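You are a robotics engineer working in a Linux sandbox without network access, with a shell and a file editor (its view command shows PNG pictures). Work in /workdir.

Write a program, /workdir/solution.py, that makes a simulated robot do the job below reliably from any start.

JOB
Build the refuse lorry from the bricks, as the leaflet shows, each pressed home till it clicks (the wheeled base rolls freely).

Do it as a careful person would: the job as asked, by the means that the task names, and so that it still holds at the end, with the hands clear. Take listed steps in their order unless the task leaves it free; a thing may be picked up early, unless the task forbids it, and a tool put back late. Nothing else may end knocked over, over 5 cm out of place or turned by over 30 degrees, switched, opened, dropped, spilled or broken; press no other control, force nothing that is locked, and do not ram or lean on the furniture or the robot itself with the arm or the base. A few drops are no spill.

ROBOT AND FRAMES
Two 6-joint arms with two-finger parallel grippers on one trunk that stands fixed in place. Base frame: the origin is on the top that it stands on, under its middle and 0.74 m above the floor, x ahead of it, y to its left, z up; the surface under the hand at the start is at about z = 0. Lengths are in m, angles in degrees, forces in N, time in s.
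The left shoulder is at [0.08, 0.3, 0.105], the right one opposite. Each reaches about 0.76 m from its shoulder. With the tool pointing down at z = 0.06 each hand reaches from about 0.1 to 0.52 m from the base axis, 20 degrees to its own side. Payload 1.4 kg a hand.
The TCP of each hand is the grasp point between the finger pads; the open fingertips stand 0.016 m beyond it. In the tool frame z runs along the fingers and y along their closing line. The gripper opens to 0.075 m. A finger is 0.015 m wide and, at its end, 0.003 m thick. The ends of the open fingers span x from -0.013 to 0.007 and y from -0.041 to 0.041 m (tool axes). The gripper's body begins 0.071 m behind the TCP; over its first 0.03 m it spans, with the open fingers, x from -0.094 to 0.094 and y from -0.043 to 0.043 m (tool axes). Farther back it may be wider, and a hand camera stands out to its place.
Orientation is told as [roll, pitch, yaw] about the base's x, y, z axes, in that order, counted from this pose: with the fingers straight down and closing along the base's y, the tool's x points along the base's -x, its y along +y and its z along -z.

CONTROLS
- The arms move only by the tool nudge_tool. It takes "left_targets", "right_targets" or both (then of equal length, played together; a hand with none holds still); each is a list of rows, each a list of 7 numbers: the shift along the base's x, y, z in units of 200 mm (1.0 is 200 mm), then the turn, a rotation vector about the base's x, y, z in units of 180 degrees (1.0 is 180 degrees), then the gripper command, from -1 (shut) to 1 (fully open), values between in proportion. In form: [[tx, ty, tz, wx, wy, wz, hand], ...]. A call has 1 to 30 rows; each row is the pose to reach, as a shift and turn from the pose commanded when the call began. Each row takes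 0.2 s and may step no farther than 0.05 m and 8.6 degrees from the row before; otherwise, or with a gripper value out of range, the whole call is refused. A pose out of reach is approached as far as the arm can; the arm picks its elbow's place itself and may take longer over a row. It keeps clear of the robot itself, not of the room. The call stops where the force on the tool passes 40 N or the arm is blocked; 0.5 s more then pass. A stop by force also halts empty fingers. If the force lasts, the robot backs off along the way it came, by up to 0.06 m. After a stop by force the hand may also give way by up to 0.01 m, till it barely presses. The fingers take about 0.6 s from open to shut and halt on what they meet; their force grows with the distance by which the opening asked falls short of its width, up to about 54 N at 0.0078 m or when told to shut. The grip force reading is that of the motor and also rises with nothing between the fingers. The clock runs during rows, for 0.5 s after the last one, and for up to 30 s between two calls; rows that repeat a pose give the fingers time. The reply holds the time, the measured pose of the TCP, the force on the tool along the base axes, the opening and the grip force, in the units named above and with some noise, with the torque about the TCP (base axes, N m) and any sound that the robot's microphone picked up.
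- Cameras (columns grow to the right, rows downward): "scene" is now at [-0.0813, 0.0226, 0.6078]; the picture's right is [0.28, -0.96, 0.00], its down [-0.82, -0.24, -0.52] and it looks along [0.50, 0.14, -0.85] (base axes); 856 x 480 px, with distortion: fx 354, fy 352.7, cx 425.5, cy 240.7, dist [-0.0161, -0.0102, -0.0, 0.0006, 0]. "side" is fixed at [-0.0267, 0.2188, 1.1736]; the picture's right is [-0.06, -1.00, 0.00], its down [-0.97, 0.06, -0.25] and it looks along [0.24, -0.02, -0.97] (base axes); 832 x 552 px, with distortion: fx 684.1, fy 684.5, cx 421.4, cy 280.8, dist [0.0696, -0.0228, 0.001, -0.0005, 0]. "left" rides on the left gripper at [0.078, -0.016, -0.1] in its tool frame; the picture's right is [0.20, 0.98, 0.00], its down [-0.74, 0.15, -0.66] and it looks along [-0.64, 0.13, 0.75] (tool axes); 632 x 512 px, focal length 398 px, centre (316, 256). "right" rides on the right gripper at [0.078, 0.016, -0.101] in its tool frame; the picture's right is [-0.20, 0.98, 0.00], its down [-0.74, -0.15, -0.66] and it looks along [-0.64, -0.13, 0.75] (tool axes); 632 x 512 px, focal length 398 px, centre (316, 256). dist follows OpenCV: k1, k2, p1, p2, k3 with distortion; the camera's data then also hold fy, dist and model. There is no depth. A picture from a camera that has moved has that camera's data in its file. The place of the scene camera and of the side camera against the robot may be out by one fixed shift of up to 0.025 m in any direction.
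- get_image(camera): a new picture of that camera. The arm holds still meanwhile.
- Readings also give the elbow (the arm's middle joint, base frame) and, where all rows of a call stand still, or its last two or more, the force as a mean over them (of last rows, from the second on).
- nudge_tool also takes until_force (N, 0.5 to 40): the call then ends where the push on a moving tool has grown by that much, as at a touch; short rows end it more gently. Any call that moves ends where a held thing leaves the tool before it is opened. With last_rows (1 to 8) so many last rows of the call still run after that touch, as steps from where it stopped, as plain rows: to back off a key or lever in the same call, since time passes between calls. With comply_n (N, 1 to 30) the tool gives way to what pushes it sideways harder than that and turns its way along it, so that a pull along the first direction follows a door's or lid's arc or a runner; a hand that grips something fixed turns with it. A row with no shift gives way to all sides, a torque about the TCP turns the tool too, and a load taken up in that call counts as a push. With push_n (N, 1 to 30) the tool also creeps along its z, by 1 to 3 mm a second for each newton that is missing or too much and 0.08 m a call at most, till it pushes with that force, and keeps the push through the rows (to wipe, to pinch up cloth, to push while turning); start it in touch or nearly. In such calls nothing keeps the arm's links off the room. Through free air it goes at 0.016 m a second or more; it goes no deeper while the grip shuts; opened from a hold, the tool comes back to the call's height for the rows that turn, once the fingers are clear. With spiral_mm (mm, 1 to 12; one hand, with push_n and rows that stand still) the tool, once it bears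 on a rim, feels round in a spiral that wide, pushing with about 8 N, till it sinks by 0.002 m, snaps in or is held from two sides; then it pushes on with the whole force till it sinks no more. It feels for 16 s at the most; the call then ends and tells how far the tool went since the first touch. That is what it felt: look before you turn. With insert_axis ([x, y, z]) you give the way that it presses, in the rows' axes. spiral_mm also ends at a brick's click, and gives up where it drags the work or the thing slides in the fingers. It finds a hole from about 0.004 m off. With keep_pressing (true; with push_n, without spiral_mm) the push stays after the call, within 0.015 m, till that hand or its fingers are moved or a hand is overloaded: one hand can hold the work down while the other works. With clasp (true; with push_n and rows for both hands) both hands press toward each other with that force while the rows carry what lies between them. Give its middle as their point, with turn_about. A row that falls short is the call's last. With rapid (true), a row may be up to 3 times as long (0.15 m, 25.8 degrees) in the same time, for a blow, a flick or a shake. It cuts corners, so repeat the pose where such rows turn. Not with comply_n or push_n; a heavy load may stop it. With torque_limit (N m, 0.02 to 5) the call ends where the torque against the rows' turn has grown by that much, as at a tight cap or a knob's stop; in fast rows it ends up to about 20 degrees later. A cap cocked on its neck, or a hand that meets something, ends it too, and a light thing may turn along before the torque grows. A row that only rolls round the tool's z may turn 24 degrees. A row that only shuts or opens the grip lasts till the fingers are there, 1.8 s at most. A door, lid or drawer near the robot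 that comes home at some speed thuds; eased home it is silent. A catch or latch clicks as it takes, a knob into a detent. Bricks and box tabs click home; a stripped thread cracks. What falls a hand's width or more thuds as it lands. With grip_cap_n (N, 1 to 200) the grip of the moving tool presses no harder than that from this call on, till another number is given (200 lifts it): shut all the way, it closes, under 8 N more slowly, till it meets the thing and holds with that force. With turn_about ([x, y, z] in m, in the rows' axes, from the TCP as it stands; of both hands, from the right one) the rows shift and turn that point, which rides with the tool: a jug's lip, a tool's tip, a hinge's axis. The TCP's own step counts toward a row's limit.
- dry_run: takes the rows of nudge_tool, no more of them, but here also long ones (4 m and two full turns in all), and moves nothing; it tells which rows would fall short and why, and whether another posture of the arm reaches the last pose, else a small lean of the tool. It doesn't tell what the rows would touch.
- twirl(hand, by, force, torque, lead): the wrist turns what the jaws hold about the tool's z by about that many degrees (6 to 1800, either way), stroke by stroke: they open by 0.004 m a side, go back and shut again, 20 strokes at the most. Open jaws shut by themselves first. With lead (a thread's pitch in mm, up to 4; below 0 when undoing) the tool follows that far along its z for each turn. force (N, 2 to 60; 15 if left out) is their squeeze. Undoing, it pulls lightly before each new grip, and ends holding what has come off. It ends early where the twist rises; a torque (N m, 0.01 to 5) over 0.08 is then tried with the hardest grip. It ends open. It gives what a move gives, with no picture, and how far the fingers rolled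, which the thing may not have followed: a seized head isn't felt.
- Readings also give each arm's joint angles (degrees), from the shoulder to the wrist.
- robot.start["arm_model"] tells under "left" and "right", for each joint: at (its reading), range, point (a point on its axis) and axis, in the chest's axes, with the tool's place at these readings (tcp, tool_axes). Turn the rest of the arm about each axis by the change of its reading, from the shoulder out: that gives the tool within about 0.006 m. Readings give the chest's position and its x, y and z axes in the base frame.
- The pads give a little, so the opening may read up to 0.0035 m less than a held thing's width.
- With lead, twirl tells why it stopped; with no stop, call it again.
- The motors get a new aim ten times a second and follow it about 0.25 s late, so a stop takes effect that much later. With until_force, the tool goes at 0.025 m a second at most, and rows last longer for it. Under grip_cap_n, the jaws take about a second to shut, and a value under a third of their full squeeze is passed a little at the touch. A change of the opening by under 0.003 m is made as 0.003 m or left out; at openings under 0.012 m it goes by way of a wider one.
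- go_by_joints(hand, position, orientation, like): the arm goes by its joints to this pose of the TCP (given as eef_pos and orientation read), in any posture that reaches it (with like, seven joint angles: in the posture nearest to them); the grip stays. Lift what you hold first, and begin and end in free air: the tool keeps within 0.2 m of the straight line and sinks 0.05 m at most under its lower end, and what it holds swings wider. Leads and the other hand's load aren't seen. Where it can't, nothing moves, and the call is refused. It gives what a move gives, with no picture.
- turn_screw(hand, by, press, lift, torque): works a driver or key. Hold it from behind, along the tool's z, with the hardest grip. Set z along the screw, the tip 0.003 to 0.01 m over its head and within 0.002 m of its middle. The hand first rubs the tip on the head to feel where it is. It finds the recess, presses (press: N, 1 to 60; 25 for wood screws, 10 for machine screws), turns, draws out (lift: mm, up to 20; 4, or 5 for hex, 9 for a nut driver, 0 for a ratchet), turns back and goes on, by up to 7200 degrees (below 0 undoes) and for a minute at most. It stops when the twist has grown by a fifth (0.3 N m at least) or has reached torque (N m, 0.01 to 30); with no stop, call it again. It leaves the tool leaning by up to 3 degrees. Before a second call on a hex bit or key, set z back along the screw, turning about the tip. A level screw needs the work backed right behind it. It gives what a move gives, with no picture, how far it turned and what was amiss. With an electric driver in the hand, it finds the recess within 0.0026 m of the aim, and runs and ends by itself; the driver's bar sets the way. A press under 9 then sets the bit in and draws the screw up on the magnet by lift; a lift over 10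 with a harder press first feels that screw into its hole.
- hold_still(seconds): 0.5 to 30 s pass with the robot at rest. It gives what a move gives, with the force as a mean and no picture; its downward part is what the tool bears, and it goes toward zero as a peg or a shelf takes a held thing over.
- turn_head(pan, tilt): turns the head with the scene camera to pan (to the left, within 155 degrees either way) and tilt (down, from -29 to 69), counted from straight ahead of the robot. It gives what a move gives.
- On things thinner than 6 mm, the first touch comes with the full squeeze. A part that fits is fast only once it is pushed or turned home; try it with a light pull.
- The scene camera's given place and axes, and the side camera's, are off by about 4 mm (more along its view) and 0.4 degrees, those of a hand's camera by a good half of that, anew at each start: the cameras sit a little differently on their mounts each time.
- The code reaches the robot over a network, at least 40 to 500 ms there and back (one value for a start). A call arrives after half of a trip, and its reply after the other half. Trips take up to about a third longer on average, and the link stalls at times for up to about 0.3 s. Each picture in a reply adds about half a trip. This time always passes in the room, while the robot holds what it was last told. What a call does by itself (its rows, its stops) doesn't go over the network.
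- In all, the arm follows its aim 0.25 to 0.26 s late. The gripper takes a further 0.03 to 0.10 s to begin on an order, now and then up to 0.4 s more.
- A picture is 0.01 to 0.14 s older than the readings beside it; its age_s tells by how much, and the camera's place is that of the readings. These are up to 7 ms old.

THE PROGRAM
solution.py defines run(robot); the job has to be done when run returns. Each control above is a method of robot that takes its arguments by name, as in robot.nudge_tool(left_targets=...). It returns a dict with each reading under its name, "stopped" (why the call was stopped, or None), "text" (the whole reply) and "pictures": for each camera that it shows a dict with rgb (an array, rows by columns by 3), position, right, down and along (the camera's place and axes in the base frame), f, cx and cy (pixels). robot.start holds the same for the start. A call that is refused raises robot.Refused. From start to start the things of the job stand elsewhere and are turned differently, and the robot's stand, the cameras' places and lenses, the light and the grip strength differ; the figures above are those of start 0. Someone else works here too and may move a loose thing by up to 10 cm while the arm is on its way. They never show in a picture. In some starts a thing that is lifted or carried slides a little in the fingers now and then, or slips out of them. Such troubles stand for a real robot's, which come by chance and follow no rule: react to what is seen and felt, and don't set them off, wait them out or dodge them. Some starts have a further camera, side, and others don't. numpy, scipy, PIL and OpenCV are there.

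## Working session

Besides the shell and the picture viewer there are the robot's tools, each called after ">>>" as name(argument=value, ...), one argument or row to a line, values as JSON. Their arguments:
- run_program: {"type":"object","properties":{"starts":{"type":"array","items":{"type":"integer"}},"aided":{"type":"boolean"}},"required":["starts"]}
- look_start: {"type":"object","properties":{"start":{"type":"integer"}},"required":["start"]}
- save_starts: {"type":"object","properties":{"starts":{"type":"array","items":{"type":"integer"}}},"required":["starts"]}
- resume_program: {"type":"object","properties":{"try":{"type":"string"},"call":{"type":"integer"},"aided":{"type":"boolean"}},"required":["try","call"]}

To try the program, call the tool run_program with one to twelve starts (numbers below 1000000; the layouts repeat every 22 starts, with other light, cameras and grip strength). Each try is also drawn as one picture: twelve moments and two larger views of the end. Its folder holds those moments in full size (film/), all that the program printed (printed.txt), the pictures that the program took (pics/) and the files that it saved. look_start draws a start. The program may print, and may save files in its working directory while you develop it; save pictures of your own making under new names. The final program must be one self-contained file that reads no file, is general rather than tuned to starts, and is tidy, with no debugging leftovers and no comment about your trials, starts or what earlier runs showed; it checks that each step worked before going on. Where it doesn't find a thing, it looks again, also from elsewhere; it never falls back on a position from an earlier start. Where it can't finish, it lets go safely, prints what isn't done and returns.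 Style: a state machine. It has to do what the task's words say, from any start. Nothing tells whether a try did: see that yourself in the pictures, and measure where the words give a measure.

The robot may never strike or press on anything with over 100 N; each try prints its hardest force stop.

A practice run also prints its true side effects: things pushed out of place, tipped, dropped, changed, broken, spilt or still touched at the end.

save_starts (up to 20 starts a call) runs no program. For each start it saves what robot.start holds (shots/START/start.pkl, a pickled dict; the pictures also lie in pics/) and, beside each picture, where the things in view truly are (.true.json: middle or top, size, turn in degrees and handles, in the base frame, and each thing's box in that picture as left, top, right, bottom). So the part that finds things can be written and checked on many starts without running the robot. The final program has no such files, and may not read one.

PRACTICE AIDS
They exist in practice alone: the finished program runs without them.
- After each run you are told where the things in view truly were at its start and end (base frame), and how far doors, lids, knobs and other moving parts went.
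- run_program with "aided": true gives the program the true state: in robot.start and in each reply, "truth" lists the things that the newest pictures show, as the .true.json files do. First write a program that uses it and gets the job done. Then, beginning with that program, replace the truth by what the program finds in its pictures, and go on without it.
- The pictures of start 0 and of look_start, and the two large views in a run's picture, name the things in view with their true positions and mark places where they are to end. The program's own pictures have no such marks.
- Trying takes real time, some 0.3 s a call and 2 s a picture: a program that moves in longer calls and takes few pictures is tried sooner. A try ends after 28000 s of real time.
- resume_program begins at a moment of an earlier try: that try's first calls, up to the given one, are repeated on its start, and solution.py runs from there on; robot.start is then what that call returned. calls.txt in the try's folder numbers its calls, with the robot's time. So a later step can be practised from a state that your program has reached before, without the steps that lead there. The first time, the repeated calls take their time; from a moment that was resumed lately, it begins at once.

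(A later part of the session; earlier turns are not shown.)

>>> run_program(
  starts=[23,14,38,12,33,35,43,17,40,41,42,25],
)

```text
start 23: the program ran to its end; ended at 677 s after 362 calls; force stops 0; side effects: none; picture: runs/034_start23/film.png
truly, at the start (base frame, m): dark grey wheeled base middle [0.312, 0.204, 0.018], turned -79.0 degrees; green two-by-four brick middle [0.472, 0.394, 0.012], turned 81.0 degrees; green two-by-four brick middle [0.368, -0.266, 0.012], turned -136.0 degrees; black two-by-four building plate middle [0.497, -0.07, 0.005], turned 36.0 degrees; black two-by-four building plate middle [0.334, -0.006, 0.005], turned 175.0 degrees; orange two-by-four brick middle [0.439, 0.04, 0.012], turned -11.0 degrees; white two-by-four building plate middle [0.66, 0.659, 0.005], turned 67.0 degrees; white two-by-four building plate middle [0.321, 0.693, 0.005], turned 170.0 degrees; green two-by-four brick middle [0.416, 0.67, 0.012], turned 62.0 degrees; green two-by-four brick middle [0.189, 0.637, 0.012], turned -4.0 degrees; green two-by-four sloped brick middle [0.223, -0.148, 0.012], turned 93.0 degrees; green two-by-four brick middle [0.131, -0.052, 0.012], turned -127.0 degrees; orange one-by-four brick middle [0.184, 0.358, 0.012], turned -43.0 degrees; orange one-by-four brick middle [0.58, 0.57, 0.012], turned -118.0 degrees; white one-by-four window frame middle [0.409, 0.34, 0.021], turned -120.0 degrees; grey two-by-four building tile middle [0.28, 0.382, 0.003], turned 155.0 degrees
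truly, at the end (base frame, m): dark grey wheeled base middle [0.323, 0.438, 0.018], turned -61.0 degrees; green two-by-four brick middle [0.337, 0.446, 0.044], turned -61.0 degrees; green two-by-four brick middle [0.368, -0.266, 0.012], turned -136.0 degrees; black two-by-four building plate middle [0.497, -0.07, 0.005], turned 36.0 degrees; black two-by-four building plate middle [0.334, -0.006, 0.005], turned 175.0 degrees; orange two-by-four brick middle [0.439, 0.04, 0.012], turned -11.0 degrees; white two-by-four building plate middle [0.66, 0.659, 0.005], turned 67.0 degrees; white two-by-four building plate middle [0.321, 0.693, 0.005], turned 170.0 degrees; green two-by-four brick middle [0.416, 0.67, 0.012], turned 62.0 degrees; green two-by-four brick middle [0.309, 0.43, 0.044], turned -61.0 degrees; green two-by-four sloped brick middle [0.223, -0.148, 0.012], turned 93.0 degrees; green two-by-four brick middle [0.131, -0.052, 0.012], turned -127.0 degrees; orange one-by-four brick middle [0.184, 0.358, 0.012], turned -43.0 degrees; orange one-by-four brick middle [0.58, 0.57, 0.012], turned -118.0 degrees; white one-by-four window frame middle [0.409, 0.34, 0.021], turned -120.0 degrees; grey two-by-four building tile middle [0.265, 0.388, 0.003], turned 168.0 degrees
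[103] grip: the left arm fell short: stopped in row 5 (left hand): the held 
[104] The green 2x4 brick has fallen.
[199] align: the lorry is not where it was (0.44, 0.85, 0.77)
CAP
placed 1 cpu 43

start 14: the program ran to its end; ended at 1905 s after 1101 calls; force stops 1, the hardest at 40 N; side effects: none; picture: runs/034_start14/film.png
truly, at the start (base frame, m): dark grey wheeled base middle [0.371, 0.271, 0.018], turned -131.0 degrees; green two-by-four brick middle [0.605, 0.546, 0.012], turned 131.0 degrees; green two-by-four brick middle [0.307, 0.144, 0.012], turned 164.0 degrees; black two-by-four building plate middle [0.389, -0.091, 0.005], turned -67.0 degrees; black two-by-four building plate middle [0.435, -0.213, 0.005], turned 26.0 degrees; orange two-by-four brick middle [0.25, 0.47, 0.012], turned -143.0 degrees; white two-by-four building plate middle [0.223, 0.661, 0.005], turned -19.0 degrees; white two-by-four building plate middle [0.46, 0.601, 0.005], turned 64.0 degrees; green two-by-four brick middle [0.43, 0.439, 0.012], turned -41.0 degrees; green two-by-four brick middle [0.231, 0.757, 0.012], turned 65.0 degrees; green two-by-four sloped brick middle [0.233, 0.042, 0.012], turned -170.0 degrees; green two-by-four brick middle [0.469, 0.012, 0.012], turned -125.0 degrees; orange one-by-four brick middle [0.355, 0.575, 0.012], turned 177.0 degrees; orange one-by-four brick middle [0.141, 0.255, 0.012], turned 114.0 degrees; white one-by-four window frame middle [0.382, 0.737, 0.021], turned -134.0 degrees; grey two-by-four building tile middle [0.217, 0.538, 0.003], turned 8.0 degrees
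truly, at the end (base frame, m): dark grey wheeled base middle [0.049, 0.554, 0.018], turned -89.0 degrees; green two-by-four brick middle [0.051, 0.538, 0.09], turned 1.0 degrees; green two-by-four brick middle [0.034, 0.554, 0.044], turned -89.0 degrees; black two-by-four building plate middle [0.048, 0.602, 0.037], turned 1.0 degrees; black two-by-four building plate middle [0.05, 0.506, 0.038], turned 1.0 degrees; orange two-by-four brick middle [0.051, 0.506, 0.051], turned 1.0 degrees; white two-by-four building plate middle [0.05, 0.538, 0.057], turned -179.0 degrees; white two-by-four building plate middle [0.05, 0.57, 0.057], turned 1.0 degrees; green two-by-four brick middle [0.066, 0.554, 0.044], turned -89.0 degrees; green two-by-four brick middle [0.066, 0.554, 0.07], turned -89.0 degrees; green two-by-four sloped brick middle [0.051, 0.57, 0.09], turned 91.0 degrees; green two-by-four brick middle [0.034, 0.554, 0.071], turned -89.0 degrees; orange one-by-four brick middle [0.051, 0.514, 0.07], turned 1.0 degrees; orange one-by-four brick middle [0.051, 0.514, 0.09], turned 1.0 degrees; white one-by-four window frame middle [0.052, 0.498, 0.08], turned 1.0 degrees; grey two-by-four building tile middle [0.052, 0.538, 0.101], turned -179.0 degrees
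[155] descend: the black plate is not where it was
[390] reach: the green 2x4 brick is not where it was
[637] reach: the left arm fell short: None
[699] reach: the left arm has no free way
[912] press: the lorry is not where it was (0.35, 0.59, 0.34)
[919] put_down: the left arm fell short: stopped in row 2 (left hand): the f
[1085] search: not found: blue 2x2 brick
CAP
placed 16 cpu 90

start 38: the program ran to its end; ended at 714 s after 280 calls; force stops 0; side effects: none; picture: runs/034_start38/film.png
truly, at the start (base frame, m): dark grey wheeled base middle [0.338, 0.242, 0.018], turned -127.0 degrees; green two-by-four brick middle [0.465, 0.439, 0.012], turned -139.0 degrees; green two-by-four brick middle [0.355, -0.225, 0.012], turned 5.0 degrees; black two-by-four building plate middle [0.36, 0.015, 0.005], turned 35.0 degrees; black two-by-four building plate middle [0.114, 0.105, 0.005], turned 103.0 degrees; orange two-by-four brick middle [0.495, -0.179, 0.012], turned -116.0 degrees; white two-by-four building plate middle [0.474, 0.29, 0.005], turned -158.0 degrees; white two-by-four building plate middle [0.262, 0.447, 0.005], turned -74.0 degrees; green two-by-four brick middle [0.341, 0.618, 0.012], turned -176.0 degrees; green two-by-four brick middle [0.208, 0.759, 0.012], turned 148.0 degrees; green two-by-four sloped brick middle [0.06, -0.084, 0.012], turned 118.0 degrees; green two-by-four brick middle [0.193, -0.039, 0.012], turned 171.0 degrees; orange one-by-four brick middle [0.618, 0.654, 0.012], turned 95.0 degrees; orange one-by-four brick middle [0.217, 0.567, 0.012], turned -40.0 degrees; white one-by-four window frame middle [0.108, 0.399, 0.021], turned 78.0 degrees; grey two-by-four building tile middle [0.376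, 0.405, 0.003], turned 60.0 degrees
truly, at the end (base frame, m): dark grey wheeled base middle [0.338, 0.242, 0.018], turned -127.0 degrees; green two-by-four brick middle [0.542, 0.498, 0.012], turned -139.0 degrees; green two-by-four brick middle [0.355, -0.225, 0.012], turned 5.0 degrees; black two-by-four building plate middle [0.36, 0.015, 0.005], turned 35.0 degrees; black two-by-four building plate middle [0.114, 0.105, 0.005], turned 103.0 degrees; orange two-by-four brick middle [0.495, -0.179, 0.012], turned -116.0 degrees; white two-by-four building plate middle [0.474, 0.29, 0.005], turned -158.0 degrees; white two-by-four building plate middle [0.262, 0.447, 0.005], turned -74.0 degrees; green two-by-four brick middle [0.341, 0.618, 0.012], turned -176.0 degrees; green two-by-four brick middle [0.208, 0.759, 0.012], turned 148.0 degrees; green two-by-four sloped brick middle [0.06, -0.084, 0.012], turned 118.0 degrees; green two-by-four brick middle [0.193, -0.039, 0.012], turned 171.0 degrees; orange one-by-four brick middle [0.618, 0.654, 0.012], turned 95.0 degrees; orange one-by-four brick middle [0.217, 0.567, 0.012], turned -40.0 degrees; white one-by-four window frame middle [0.108, 0.399, 0.021], turned 78.0 degrees; grey two-by-four building tile middle [0.376, 0.405, 0.003], turned 60.0 degrees
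[175] search: not found: window frame
CAP
placed 0 cpu 43

start 12: the program ran to its end; ended at 1909 s after 1167 calls; force stops 0; side effects: none; picture: runs/034_start12/film.png
truly, at the start (base frame, m): dark grey wheeled base middle [0.314, -0.135, 0.018], turned 73.0 degrees; green two-by-four brick middle [0.164, 0.086, 0.012], turned -136.0 degrees; green two-by-four brick middle [0.36, -0.485, 0.012], turned -32.0 degrees; black two-by-four building plate middle [0.425, -0.191, 0.005], turned -56.0 degrees; black two-by-four building plate middle [0.183, -0.416, 0.005], turned -85.0 degrees; orange two-by-four brick middle [0.379, 0.024, 0.012], turned -42.0 degrees; white two-by-four building plate middle [0.085, 0.106, 0.005], turned -65.0 degrees; white two-by-four building plate middle [0.261, 0.025, 0.005], turned -66.0 degrees; green two-by-four brick middle [0.208, 0.377, 0.012], turned -80.0 degrees; green two-by-four brick middle [0.361, 0.32, 0.012], turned -4.0 degrees; green two-by-four sloped brick middle [0.365, -0.384, 0.012], turned 92.0 degrees; green two-by-four brick middle [0.279, -0.272, 0.012], turned 98.0 degrees; orange one-by-four brick middle [0.434, 0.118, 0.012], turned 9.0 degrees; orange one-by-four brick middle [0.354, 0.205, 0.012], turned -76.0 degrees; white one-by-four window frame middle [0.239, 0.137, 0.021], turned 85.0 degrees; grey two-by-four building tile middle [0.518, 0.186, 0.003], turned -27.0 degrees
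truly, at the end (base frame, m): dark grey wheeled base middle [0.301, -0.119, 0.018], turned 139.0 degrees; green two-by-four brick middle [0.291, -0.131, 0.07], turned 140.0 degrees; green two-by-four brick middle [0.311, -0.107, 0.044], turned 139.0 degrees; black two-by-four building plate middle [0.337, -0.15, 0.037], turned 49.0 degrees; black two-by-four building plate middle [0.264, -0.088, 0.038], turned -131.0 degrees; orange two-by-four brick middle [0.337, -0.15, 0.051], turned 49.0 degrees; white two-by-four building plate middle [0.289, -0.108, 0.057], turned 49.0 degrees; white two-by-four building plate middle [0.313, -0.129, 0.057], turned -131.0 degrees; green two-by-four brick middle [0.314, -0.128, 0.089], turned 50.0 degrees; green two-by-four brick middle [0.311, -0.106, 0.07], turned -41.0 degrees; green two-by-four sloped brick middle [0.289, -0.108, 0.089], turned 140.0 degrees; green two-by-four brick middle [0.29, -0.131, 0.044], turned 139.0 degrees; orange one-by-four brick middle [0.331, -0.144, 0.07], turned 49.0 degrees; orange one-by-four brick middle [0.332, -0.144, 0.089], turned 50.0 degrees; white one-by-four window frame middle [0.344, -0.155, 0.08], turned -131.0 degrees; grey two-by-four building tile middle [0.314, -0.128, 0.101], turned 50.0 degrees
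[211] bring: the right arm fell short: stopped in row 13 (right hand): the h
[212] The black plate has fallen.
[398] descend: the way to the white plate is no longer free
[958] reach: the blue 2x2 brick is not where it was
placed 20 cpu 88

start 33: the program ran to its end; ended at 1763 s after 1200 calls; force stops 0; side effects: none; picture: runs/034_start33/film.png
truly, at the start (base frame, m): dark grey wheeled base middle [0.356, 0.227, 0.018], turned -73.0 degrees; green two-by-four brick middle [0.485, 0.253, 0.012], turned -133.0 degrees; green two-by-four brick middle [0.401, -0.121, 0.012], turned 71.0 degrees; black two-by-four building plate middle [0.335, 0.057, 0.005], turned -173.0 degrees; black two-by-four building plate middle [0.384, -0.015, 0.005], turned -178.0 degrees; orange two-by-four brick middle [0.477, -0.016, 0.012], turned -140.0 degrees; white two-by-four building plate middle [0.267, 0.678, 0.005], turned -86.0 degrees; white two-by-four building plate middle [0.413, 0.419, 0.005], turned -148.0 degrees; green two-by-four brick middle [0.585, 0.614, 0.012], turned -83.0 degrees; green two-by-four brick middle [0.158, 0.429, 0.012], turned 126.0 degrees; green two-by-four sloped brick middle [0.164, 0.185, 0.012], turned 135.0 degrees; green two-by-four brick middle [0.154, 0.068, 0.012], turned 64.0 degrees; orange one-by-four brick middle [0.132, 0.646, 0.012], turned 65.0 degrees; orange one-by-four brick middle [0.187, 0.348, 0.012], turned -176.0 degrees; white one-by-four window frame middle [0.437, 0.525, 0.021], turned -83.0 degrees; grey two-by-four building tile middle [0.612, 0.517, 0.003], turned 53.0 degrees
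truly, at the end (base frame, m): dark grey wheeled base middle [0.364, 0.236, 0.018], turned -102.0 degrees; green two-by-four brick middle [0.348, 0.239, 0.044], turned 78.0 degrees; green two-by-four brick middle [0.38, 0.232, 0.07], turned -102.0 degrees; black two-by-four building plate middle [0.374, 0.283, 0.038], turned -12.0 degrees; black two-by-four building plate middle [0.354, 0.189, 0.038], turned 168.0 degrees; orange two-by-four brick middle [0.354, 0.189, 0.051], turned -12.0 degrees; white two-by-four building plate middle [0.368, 0.251, 0.057], turned -12.0 degrees; white two-by-four building plate middle [0.361, 0.22, 0.057], turned -12.0 degrees; green two-by-four brick middle [0.362, 0.22, 0.089], turned 168.0 degrees; green two-by-four brick middle [0.349, 0.239, 0.07], turned -102.0 degrees; green two-by-four sloped brick middle [0.369, 0.251, 0.09], turned 78.0 degrees; green two-by-four brick middle [0.38, 0.232, 0.044], turned -102.0 degrees; orange one-by-four brick middle [0.356, 0.197, 0.07], turned 168.0 degrees; orange one-by-four brick middle [0.356, 0.197, 0.089], turned -12.0 degrees; white one-by-four window frame middle [0.353, 0.181, 0.079], turned -12.0 degrees; grey two-by-four building tile middle [0.362, 0.22, 0.1], turned 168.0 degrees
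[277] bring: the black plate sits badly in the fingers
[656] bring: the left arm fell short: stopped in row 12 (left hand): the hel
[657] The orange 1x4 brick has fallen.
[683] bring: the left arm fell short: stopped in row 21 (left hand): the hel
[684] The orange 1x4 brick has fallen.
[719] put_down: the left arm fell short: stopped in row 30 (left hand): the 
[908] reach: the grey tile is not where it was
[1060] descend: the fingers did not get down beside the blue 2x2 brick
[1166] stands proud
placed 20 cpu 83

start 35: the program ran to its end; ended at 1565 s after 939 calls; force stops 0; side effects: none; picture: runs/034_start35/film.png
truly, at the start (base frame, m): dark grey wheeled base middle [0.326, 0.237, 0.018], turned -82.0 degrees; green two-by-four brick middle [0.091, 0.578, 0.012], turned 30.0 degrees; green two-by-four brick middle [0.206, 0.304, 0.012], turned 97.0 degrees; black two-by-four building plate middle [0.429, -0.018, 0.005], turned -152.0 degrees; black two-by-four building plate middle [0.377, -0.136, 0.005], turned -142.0 degrees; orange two-by-four brick middle [0.345, -0.236, 0.012], turned 171.0 degrees; white two-by-four building plate middle [0.591, 0.62, 0.005], turned 91.0 degrees; white two-by-four building plate middle [0.252, 0.397, 0.005], turned -13.0 degrees; green two-by-four brick middle [0.189, 0.588, 0.012], turned 152.0 degrees; green two-by-four brick middle [0.527, 0.536, 0.012], turned -42.0 degrees; green two-by-four sloped brick middle [0.136, 0.037, 0.012], turned 64.0 degrees; green two-by-four brick middle [0.219, 0.166, 0.012], turned 16.0 degrees; orange one-by-four brick middle [0.158, 0.455, 0.012], turned 51.0 degrees; orange one-by-four brick middle [0.299, 0.527, 0.012], turned 116.0 degrees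; white one-by-four window frame middle [0.273, 0.618, 0.021], turned -174.0 degrees; grey two-by-four building tile middle [0.409, 0.477, 0.003], turned -6.0 degrees
truly, at the end (base frame, m): dark grey wheeled base middle [0.358, 0.247, 0.018], turned -103.0 degrees; green two-by-four brick middle [0.374, 0.244, 0.044], turned -103.0 degrees; green two-by-four brick middle [0.375, 0.243, 0.07], turned -103.0 degrees; black two-by-four building plate middle [0.369, 0.294, 0.038], turned 167.0 degrees; black two-by-four building plate middle [0.348, 0.2, 0.037], turned 167.0 degrees; orange two-by-four brick middle [0.348, 0.2, 0.051], turned 167.0 degrees; white two-by-four building plate middle [0.362, 0.263, 0.057], turned 167.0 degrees; white two-by-four building plate middle [0.355, 0.231, 0.057], turned 167.0 degrees; green two-by-four brick middle [0.343, 0.25, 0.071], turned 77.0 degrees; green two-by-four brick middle [0.356, 0.231, 0.09], turned 167.0 degrees; green two-by-four sloped brick middle [0.363, 0.262, 0.09], turned 77.0 degrees; green two-by-four brick middle [0.343, 0.251, 0.044], turned 77.0 degrees; orange one-by-four brick middle [0.351, 0.208, 0.09], turned 167.0 degrees; orange one-by-four brick middle [0.35, 0.208, 0.071], turned -13.0 degrees; white one-by-four window frame middle [0.347, 0.192, 0.08], turned -13.0 degrees; grey two-by-four building tile middle [0.356, 0.231, 0.101], turned 167.0 degrees
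[102] reach: the green 2x4 brick is not where it was
placed 20 cpu 67

start 43: the program ran to its end; ended at 2407 s after 1523 calls; force stops 1, the hardest at 40 N; side effects: none; picture: runs/034_start43/film.png
truly, at the start (base frame, m): dark grey wheeled base middle [0.412, 0.217, 0.018], turned -106.0 degrees; green two-by-four brick middle [0.46, 0.343, 0.012], turned -69.0 degrees; green two-by-four brick middle [0.224, -0.185, 0.012], turned -103.0 degrees; black two-by-four building plate middle [0.514, 0.187, 0.005], turned -85.0 degrees; black two-by-four building plate middle [0.21, 0.125, 0.005], turned 136.0 degrees; orange two-by-four brick middle [0.481, -0.001, 0.012], turned 98.0 degrees; white two-by-four building plate middle [0.627, 0.633, 0.005], turned 164.0 degrees; white two-by-four building plate middle [0.299, 0.34, 0.005], turned -44.0 degrees; green two-by-four brick middle [0.402, 0.712, 0.012], turned 18.0 degrees; green two-by-four brick middle [0.501, 0.526, 0.012], turned 51.0 degrees; green two-by-four sloped brick middle [0.381, -0.155, 0.012], turned 171.0 degrees; green two-by-four brick middle [0.378, 0.037, 0.012], turned 60.0 degrees; orange one-by-four brick middle [0.427, 0.464, 0.012], turned -71.0 degrees; orange one-by-four brick middle [0.275, 0.213, 0.012], turned 63.0 degrees; white one-by-four window frame middle [0.323, 0.729, 0.021], turned 121.0 degrees; grey two-by-four building tile middle [0.276, 0.425, 0.003], turned -35.0 degrees
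truly, at the end (base frame, m): dark grey wheeled base middle [0.399, 0.6, 0.018], turned -94.0 degrees; green two-by-four brick middle [0.383, 0.601, 0.044], turned -94.0 degrees; green two-by-four brick middle [0.415, 0.598, 0.07], turned -94.0 degrees; black two-by-four building plate middle [0.402, 0.648, 0.037], turned -4.0 degrees; black two-by-four building plate middle [0.395, 0.552, 0.037], turned 176.0 degrees; orange two-by-four brick middle [0.395, 0.552, 0.05], turned 176.0 degrees; white two-by-four building plate middle [0.4, 0.616, 0.057], turned -4.0 degrees; white two-by-four building plate middle [0.398, 0.584, 0.057], turned 176.0 degrees; green two-by-four brick middle [0.397, 0.584, 0.093], turned 176.0 degrees; green two-by-four brick middle [0.383, 0.601, 0.072], turned -94.0 degrees; green two-by-four sloped brick middle [0.4, 0.616, 0.094], turned 86.0 degrees; green two-by-four brick middle [0.415, 0.599, 0.044], turned 86.0 degrees; orange one-by-four brick middle [0.396, 0.56, 0.069], turned 176.0 degrees; orange one-by-four brick middle [0.396, 0.56, 0.089], turned 176.0 degrees; white one-by-four window frame middle [0.395, 0.544, 0.08], turned 176.0 degrees; grey two-by-four building tile middle [0.398, 0.584, 0.104], turned 176.0 degrees
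[284] reach: the orange 2x4 brick is not where it was
[466] stands proud
[536] put_down: there is no room for the green sloped brick
[611] stands proud
[848] align: the lorry is not where it was (0.41, 0.74, 0.46)
[966] grip: the wheeled base does not show in the hand
[1245] descend: the blue 2x2 brick is not where it was
[1346] descend: the yellow round brick is not where it was
[1410] press: the lorry is not where it was (0.08, 0.0, 0.0)
[1421] reach: the wheeled base is not where it was
[1428] reach: the wheeled base is not where it was
[1444] prepare_site: the lorry can't be brought to its site
[1503] descend: the wheeled base is not where it was
[1519] prepare_site: the lorry can't be brought to its site
[1519] prepare_site: there is no place to build the lorry
[1519] prepare_site: there is no place to build the lorry
placed 19 cpu 565

start 17: the program ran to its end; ended at 774 s after 356 calls; force stops 0; side effects: none; picture: runs/034_start17/film.png
truly, at the start (base frame, m): dark grey wheeled base middle [0.375, 0.217, 0.018], turned 91.0 degrees; green two-by-four brick middle [0.475, 0.246, 0.012], turned 130.0 degrees; green two-by-four brick middle [0.487, 0.169, 0.012], turned 166.0 degrees; black two-by-four building plate middle [0.253, 0.034, 0.005], turned 136.0 degrees; black two-by-four building plate middle [0.201, -0.038, 0.005], turned 2.0 degrees; orange two-by-four brick middle [0.219, 0.153, 0.012], turned -76.0 degrees; white two-by-four building plate middle [0.605, 0.595, 0.005], turned -63.0 degrees; white two-by-four building plate middle [0.336, 0.448, 0.005], turned 18.0 degrees; green two-by-four brick middle [0.527, 0.488, 0.012], turned -97.0 degrees; green two-by-four brick middle [0.178, 0.322, 0.012],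 turned 178.0 degrees; green two-by-four sloped brick middle [0.093, 0.154, 0.012], turned -91.0 degrees; green two-by-four brick middle [0.282, -0.18, 0.012], turned -42.0 degrees; orange one-by-four brick middle [0.243, 0.28, 0.012], turned -79.0 degrees; orange one-by-four brick middle [0.148, 0.538, 0.012], turned 9.0 degrees; white one-by-four window frame middle [0.274, 0.679, 0.021], turned -173.0 degrees; grey two-by-four building tile middle [0.382, 0.35, 0.003], turned 71.0 degrees
truly, at the end (base frame, m): dark grey wheeled base middle [0.31, 0.089, 0.018], turned 50.0 degrees; green two-by-four brick middle [0.322, 0.078, 0.044], turned 50.0 degrees; green two-by-four brick middle [0.298, 0.099, 0.044], turned 50.0 degrees; black two-by-four building plate middle [0.253, 0.034, 0.005], turned 136.0 degrees; black two-by-four building plate middle [0.201, -0.038, 0.005], turned 2.0 degrees; orange two-by-four brick middle [0.219, 0.153, 0.012], turned -76.0 degrees; white two-by-four building plate middle [0.605, 0.595, 0.005], turned -63.0 degrees; white two-by-four building plate middle [0.336, 0.448, 0.005], turned 18.0 degrees; green two-by-four brick middle [0.527, 0.488, 0.012], turned -97.0 degrees; green two-by-four brick middle [0.178, 0.322, 0.012], turned 178.0 degrees; green two-by-four sloped brick middle [0.093, 0.154, 0.012], turned -91.0 degrees; green two-by-four brick middle [0.282, -0.18, 0.012], turned -42.0 degrees; orange one-by-four brick middle [0.243, 0.28, 0.012], turned -79.0 degrees; orange one-by-four brick middle [0.148, 0.538, 0.012], turned 9.0 degrees; white one-by-four window frame middle [0.274, 0.679, 0.021], turned -173.0 degrees; grey two-by-four building tile middle [0.113, 0.607, 0.003], turned 80.0 degrees
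[165] align: the lorry is not where it was (0.44, 0.84, 0.74)
[330] search: not found: green 2x4 brick
CAP
placed 1 cpu 45

start 40: the program ran to its end; ended at 723 s after 349 calls; force stops 0; side effects: none; picture: runs/034_start40/film.png
truly, at the start (base frame, m): dark grey wheeled base middle [0.258, 0.106, 0.018], turned 115.0 degrees; green two-by-four brick middle [0.353, 0.358, 0.012], turned 131.0 degrees; green two-by-four brick middle [-0.022, -0.115, 0.012], turned 139.0 degrees; black two-by-four building plate middle [0.183, -0.287, 0.005], turned -24.0 degrees; black two-by-four building plate middle [0.268, -0.167, 0.005], turned 85.0 degrees; orange two-by-four brick middle [0.351, -0.027, 0.012], turned 41.0 degrees; white two-by-four building plate middle [0.365, 0.266, 0.005], turned -180.0 degrees; white two-by-four building plate middle [0.196, 0.316, 0.005], turned -155.0 degrees; green two-by-four brick middle [0.472, 0.498, 0.012], turned 48.0 degrees; green two-by-four brick middle [0.122, 0.057, 0.012], turned -173.0 degrees; green two-by-four sloped brick middle [0.105, -0.137, 0.012], turned 128.0 degrees; green two-by-four brick middle [0.461, -0.24, 0.012], turned 34.0 degrees; orange one-by-four brick middle [0.266, 0.481, 0.012], turned -43.0 degrees; orange one-by-four brick middle [0.375, 0.13, 0.012], turned 68.0 degrees; white one-by-four window frame middle [0.432, 0.368, 0.021], turned 99.0 degrees; grey two-by-four building tile middle [0.505, 0.385, 0.003], turned -106.0 degrees
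truly, at the end (base frame, m): dark grey wheeled base middle [0.335, 0.411, 0.018], turned 112.0 degrees; green two-by-four brick middle [0.32, 0.405, 0.044], turned 112.0 degrees; green two-by-four brick middle [-0.022, -0.115, 0.012], turned 139.0 degrees; black two-by-four building plate middle [0.183, -0.287, 0.005], turned -24.0 degrees; black two-by-four building plate middle [0.268, -0.167, 0.005], turned 85.0 degrees; orange two-by-four brick middle [0.351, -0.027, 0.012], turned 41.0 degrees; white two-by-four building plate middle [0.365, 0.266, 0.005], turned -180.0 degrees; white two-by-four building plate middle [0.196, 0.316, 0.005], turned -155.0 degrees; green two-by-four brick middle [0.35, 0.417, 0.044], turned -68.0 degrees; green two-by-four brick middle [0.122, 0.057, 0.012], turned -173.0 degrees; green two-by-four sloped brick middle [0.105, -0.137, 0.012], turned 128.0 degrees; green two-by-four brick middle [0.461, -0.24, 0.012], turned 34.0 degrees; orange one-by-four brick middle [0.265, 0.482, 0.012], turned -42.0 degrees; orange one-by-four brick middle [0.174, 0.001, 0.012], turned 21.0 degrees; white one-by-four window frame middle [0.432, 0.368, 0.021], turned 99.0 degrees; grey two-by-four building tile middle [0.505, 0.385, 0.003], turned -106.0 degrees
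[164] align: the lorry is not where it was (0.42, 0.82, 0.77)
[335] search: not found: green 2x4 brick
CAP
placed 1 cpu 41

start 41: the program ran to its end; ended at 826 s after 369 calls; force stops 1, the hardest at 40 N; side effects: none; picture: runs/034_start41/film.png
truly, at the start (base frame, m): dark grey wheeled base middle [0.32, -0.024, 0.018], turned 33.0 degrees; green two-by-four brick middle [0.289, 0.303, 0.012], turned -103.0 degrees; green two-by-four brick middle [0.178, -0.036, 0.012], turned 139.0 degrees; black two-by-four building plate middle [0.231, -0.302, 0.005], turned -87.0 degrees; black two-by-four building plate middle [0.433, -0.273, 0.005], turned 92.0 degrees; orange two-by-four brick middle [0.115, -0.477, 0.012], turned -121.0 degrees; white two-by-four building plate middle [0.189, 0.05, 0.005], turned -179.0 degrees; white two-by-four building plate middle [0.216, 0.184, 0.005], turned 88.0 degrees; green two-by-four brick middle [0.168, 0.258, 0.012], turned 10.0 degrees; green two-by-four brick middle [0.404, 0.153, 0.012], turned -172.0 degrees; green two-by-four sloped brick middle [0.146, -0.263, 0.012], turned 161.0 degrees; green two-by-four brick middle [0.302, -0.507, 0.012], turned 38.0 degrees; orange one-by-four brick middle [0.536, 0.258, 0.012], turned 17.0 degrees; orange one-by-four brick middle [0.434, 0.079, 0.012], turned -166.0 degrees; white one-by-four window frame middle [0.394, 0.284, 0.021], turned -69.0 degrees; grey two-by-four building tile middle [0.073, 0.113, 0.003], turned 62.0 degrees
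truly, at the end (base frame, m): dark grey wheeled base middle [0.182, -0.051, 0.018], turned -25.0 degrees; green two-by-four brick middle [0.289, 0.303, 0.012], turned -103.0 degrees; green two-by-four brick middle [0.189, -0.037, 0.044], turned -25.0 degrees; black two-by-four building plate middle [0.231, -0.302, 0.005], turned -87.0 degrees; black two-by-four building plate middle [0.433, -0.273, 0.005], turned 92.0 degrees; orange two-by-four brick middle [0.115, -0.477, 0.012], turned -121.0 degrees; white two-by-four building plate middle [0.189, 0.05, 0.005], turned -179.0 degrees; white two-by-four building plate middle [0.216, 0.184, 0.005], turned 88.0 degrees; green two-by-four brick middle [0.168, 0.258, 0.012], turned 10.0 degrees; green two-by-four brick middle [0.404, 0.153, 0.012], turned -172.0 degrees; green two-by-four sloped brick middle [0.146, -0.263, 0.012], turned 161.0 degrees; green two-by-four brick middle [0.175, -0.065, 0.044], turned 155.0 degrees; orange one-by-four brick middle [0.536, 0.258, 0.012], turned 17.0 degrees; orange one-by-four brick middle [0.434, 0.079, 0.012], turned -166.0 degrees; white one-by-four window frame middle [0.394, 0.284, 0.021], turned -69.0 degrees; grey two-by-four building tile middle [0.073, 0.113, 0.003], turned 62.0 degrees
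[114] reach: the green 2x4 brick is not where it was
[194] align: the lorry is not where it was (0.43, 0.81, 0.75)
[201] put_down: the right arm fell short: stopped in row 2 (right hand): the
[369] search: not found: green 2x4 brick
CAP
placed 1 cpu 47

start 42: the program ran to its end; ended at 923 s after 422 calls; force stops 0; side effects: lorry is still touched; lorry is still touched; picture: runs/034_start42/film.png
truly, at the start (base frame, m): dark grey wheeled base middle [0.397, 0.307, 0.018], turned 150.0 degrees; green two-by-four brick middle [0.259, 0.398, 0.012], turned 81.0 degrees; green two-by-four brick middle [0.439, 0.169, 0.012], turned 121.0 degrees; black two-by-four building plate middle [0.333, 0.115, 0.005], turned -74.0 degrees; black two-by-four building plate middle [0.108, 0.0, 0.005], turned 127.0 degrees; orange two-by-four brick middle [0.387, -0.253, 0.012], turned -103.0 degrees; white two-by-four building plate middle [0.212, 0.564, 0.005], turned -48.0 degrees; white two-by-four building plate middle [0.487, 0.437, 0.005], turned -85.0 degrees; green two-by-four brick middle [0.482, 0.691, 0.012], turned -89.0 degrees; green two-by-four brick middle [0.162, 0.447, 0.012], turned 0.0 degrees; green two-by-four sloped brick middle [0.447, 0.059, 0.012], turned -172.0 degrees; green two-by-four brick middle [0.332, -0.003, 0.012], turned 148.0 degrees; orange one-by-four brick middle [0.15, 0.655, 0.012], turned 89.0 degrees; orange one-by-four brick middle [0.491, 0.556, 0.012], turned -72.0 degrees; white one-by-four window frame middle [0.352, 0.531, 0.021], turned -64.0 degrees; grey two-by-four building tile middle [0.171, 0.282, 0.003], turned 168.0 degrees
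truly, at the end (base frame, m): dark grey wheeled base middle [0.381, 0.296, 0.022], turned 102.0 degrees; green two-by-four brick middle [0.365, 0.293, 0.047], turned 102.0 degrees; black two-by-four building plate middle [0.371, 0.343, 0.041], turned 12.0 degrees; black two-by-four building plate middle [0.391, 0.25, 0.042], turned -168.0 degrees; orange two-by-four brick middle [0.387, -0.253, 0.012], turned -103.0 degrees; white two-by-four building plate middle [0.212, 0.564, 0.005], turned -48.0 degrees; white two-by-four building plate middle [0.487, 0.437, 0.005], turned -85.0 degrees; green two-by-four brick middle [0.482, 0.691, 0.012], turned -89.0 degrees; green two-by-four brick middle [0.396, 0.3, 0.048], turned -78.0 degrees; green two-by-four sloped brick middle [0.447, 0.059, 0.012], turned -172.0 degrees; green two-by-four brick middle [0.332, -0.003, 0.012], turned 148.0 degrees; orange one-by-four brick middle [0.15, 0.655, 0.012], turned 89.0 degrees; orange one-by-four brick middle [0.491, 0.556, 0.012], turned -72.0 degrees; white one-by-four window frame middle [0.352, 0.531, 0.021], turned -64.0 degrees; grey two-by-four building tile middle [0.171, 0.282, 0.003], turned 168.0 degrees; orange two-by-four building plate middle [0.341, -0.165, 0.005], turned 62.0 degrees
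[212] grip: the left arm fell short: stopped in row 5 (left hand): the held 
[213] The black plate has fallen.
[237] reach: the black plate is not where it was
[247] reach: the black plate is not where it was
CAP
placed 3 cpu 44

start 25: the program ran to its end; ended at 1196 s after 740 calls; force stops 1, the hardest at 40 N; side effects: none; picture: runs/034_start25/film.png
truly, at the start (base frame, m): dark grey wheeled base middle [0.338, 0.219, 0.018], turned 156.0 degrees; green two-by-four brick middle [0.278, 0.4, 0.012], turned 142.0 degrees; green two-by-four brick middle [0.321, -0.02, 0.012], turned -172.0 degrees; black two-by-four building plate middle [0.161, -0.142, 0.005], turned -177.0 degrees; black two-by-four building plate middle [0.398, 0.056, 0.005], turned 168.0 degrees; orange two-by-four brick middle [0.25, -0.117, 0.012], turned 105.0 degrees; white two-by-four building plate middle [0.254, 0.542, 0.005], turned -111.0 degrees; white two-by-four building plate middle [0.141, 0.41, 0.005], turned 4.0 degrees; green two-by-four brick middle [0.175, 0.667, 0.012], turned 179.0 degrees; green two-by-four brick middle [0.162, 0.245, 0.012], turned -62.0 degrees; green two-by-four sloped brick middle [0.181, 0.129, 0.012], turned -19.0 degrees; green two-by-four brick middle [0.1, 0.143, 0.012], turned 104.0 degrees; orange one-by-four brick middle [0.346, 0.492, 0.012], turned 178.0 degrees; orange one-by-four brick middle [0.152, 0.489, 0.012], turned -10.0 degrees; white one-by-four window frame middle [0.537, 0.47, 0.021], turned -94.0 degrees; grey two-by-four building tile middle [0.475, 0.597, 0.003], turned 45.0 degrees
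truly, at the end (base frame, m): dark grey wheeled base middle [0.199, 0.042, 0.02], turned -3.0 degrees; green two-by-four brick middle [0.198, 0.025, 0.046], turned -3.0 degrees; green two-by-four brick middle [0.199, 0.055, 0.074], turned -3.0 degrees; black two-by-four building plate middle [0.151, 0.044, 0.039], turned 87.0 degrees; black two-by-four building plate middle [0.247, 0.038, 0.041], turned -93.0 degrees; orange two-by-four brick middle [0.151, 0.043, 0.053], turned 87.0 degrees; white two-by-four building plate middle [0.183, 0.041, 0.059], turned -93.0 degrees; white two-by-four building plate middle [0.214, 0.039, 0.06], turned -93.0 degrees; green two-by-four brick middle [0.175, 0.667, 0.012], turned 179.0 degrees; green two-by-four brick middle [0.2, 0.056, 0.047], turned 177.0 degrees; green two-by-four sloped brick middle [0.181, 0.129, 0.012], turned -19.0 degrees; green two-by-four brick middle [0.197, 0.023, 0.071], turned 177.0 degrees; orange one-by-four brick middle [0.346, 0.492, 0.012], turned 178.0 degrees; orange one-by-four brick middle [0.152, 0.489, 0.012], turned -10.0 degrees; white one-by-four window frame middle [0.537, 0.47, 0.021], turned -94.0 degrees; grey two-by-four building tile middle [0.475, 0.597, 0.003], turned 45.0 degrees
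[196] descend: the black plate is not where it was
[207] descend: the black plate is not where it was
[220] reach: the right arm has no free way
[226] reach: the right arm has no free way
[337] reach: the left arm has no free way
[386] reach: the left arm has no free way
[395] descend: the left arm fell short: None
[586] align: the lorry is not where it was (0.38, 0.83, 0.77)
[591] put_down: there is no room for the green 2x4 brick
[598] put_down: the left arm fell short: stopped in row 1 (left hand): the f
CAP
placed 8 cpu 72
```

```bash
cd /workdir; ls; ls runs | tail -5; ls runs/034; wc -l dev/src/*.py
```

```text
dev
pics
runs
shots
solution.py
start0
034_start38
034_start40
034_start41
034_start42
034_start43
   150 dev/src/10_geometry.py
   186 dev/src/20_parts.py
   207 dev/src/30_vision.py
   207 dev/src/40_kinematics.py
    95 dev/src/44_room.py
   282 dev/src/46_world.py
   377 dev/src/50_arm.py
    65 dev/src/60_search.py
   291 dev/src/70_plans.py
   448 dev/src/80_job.py
  2308 total
```

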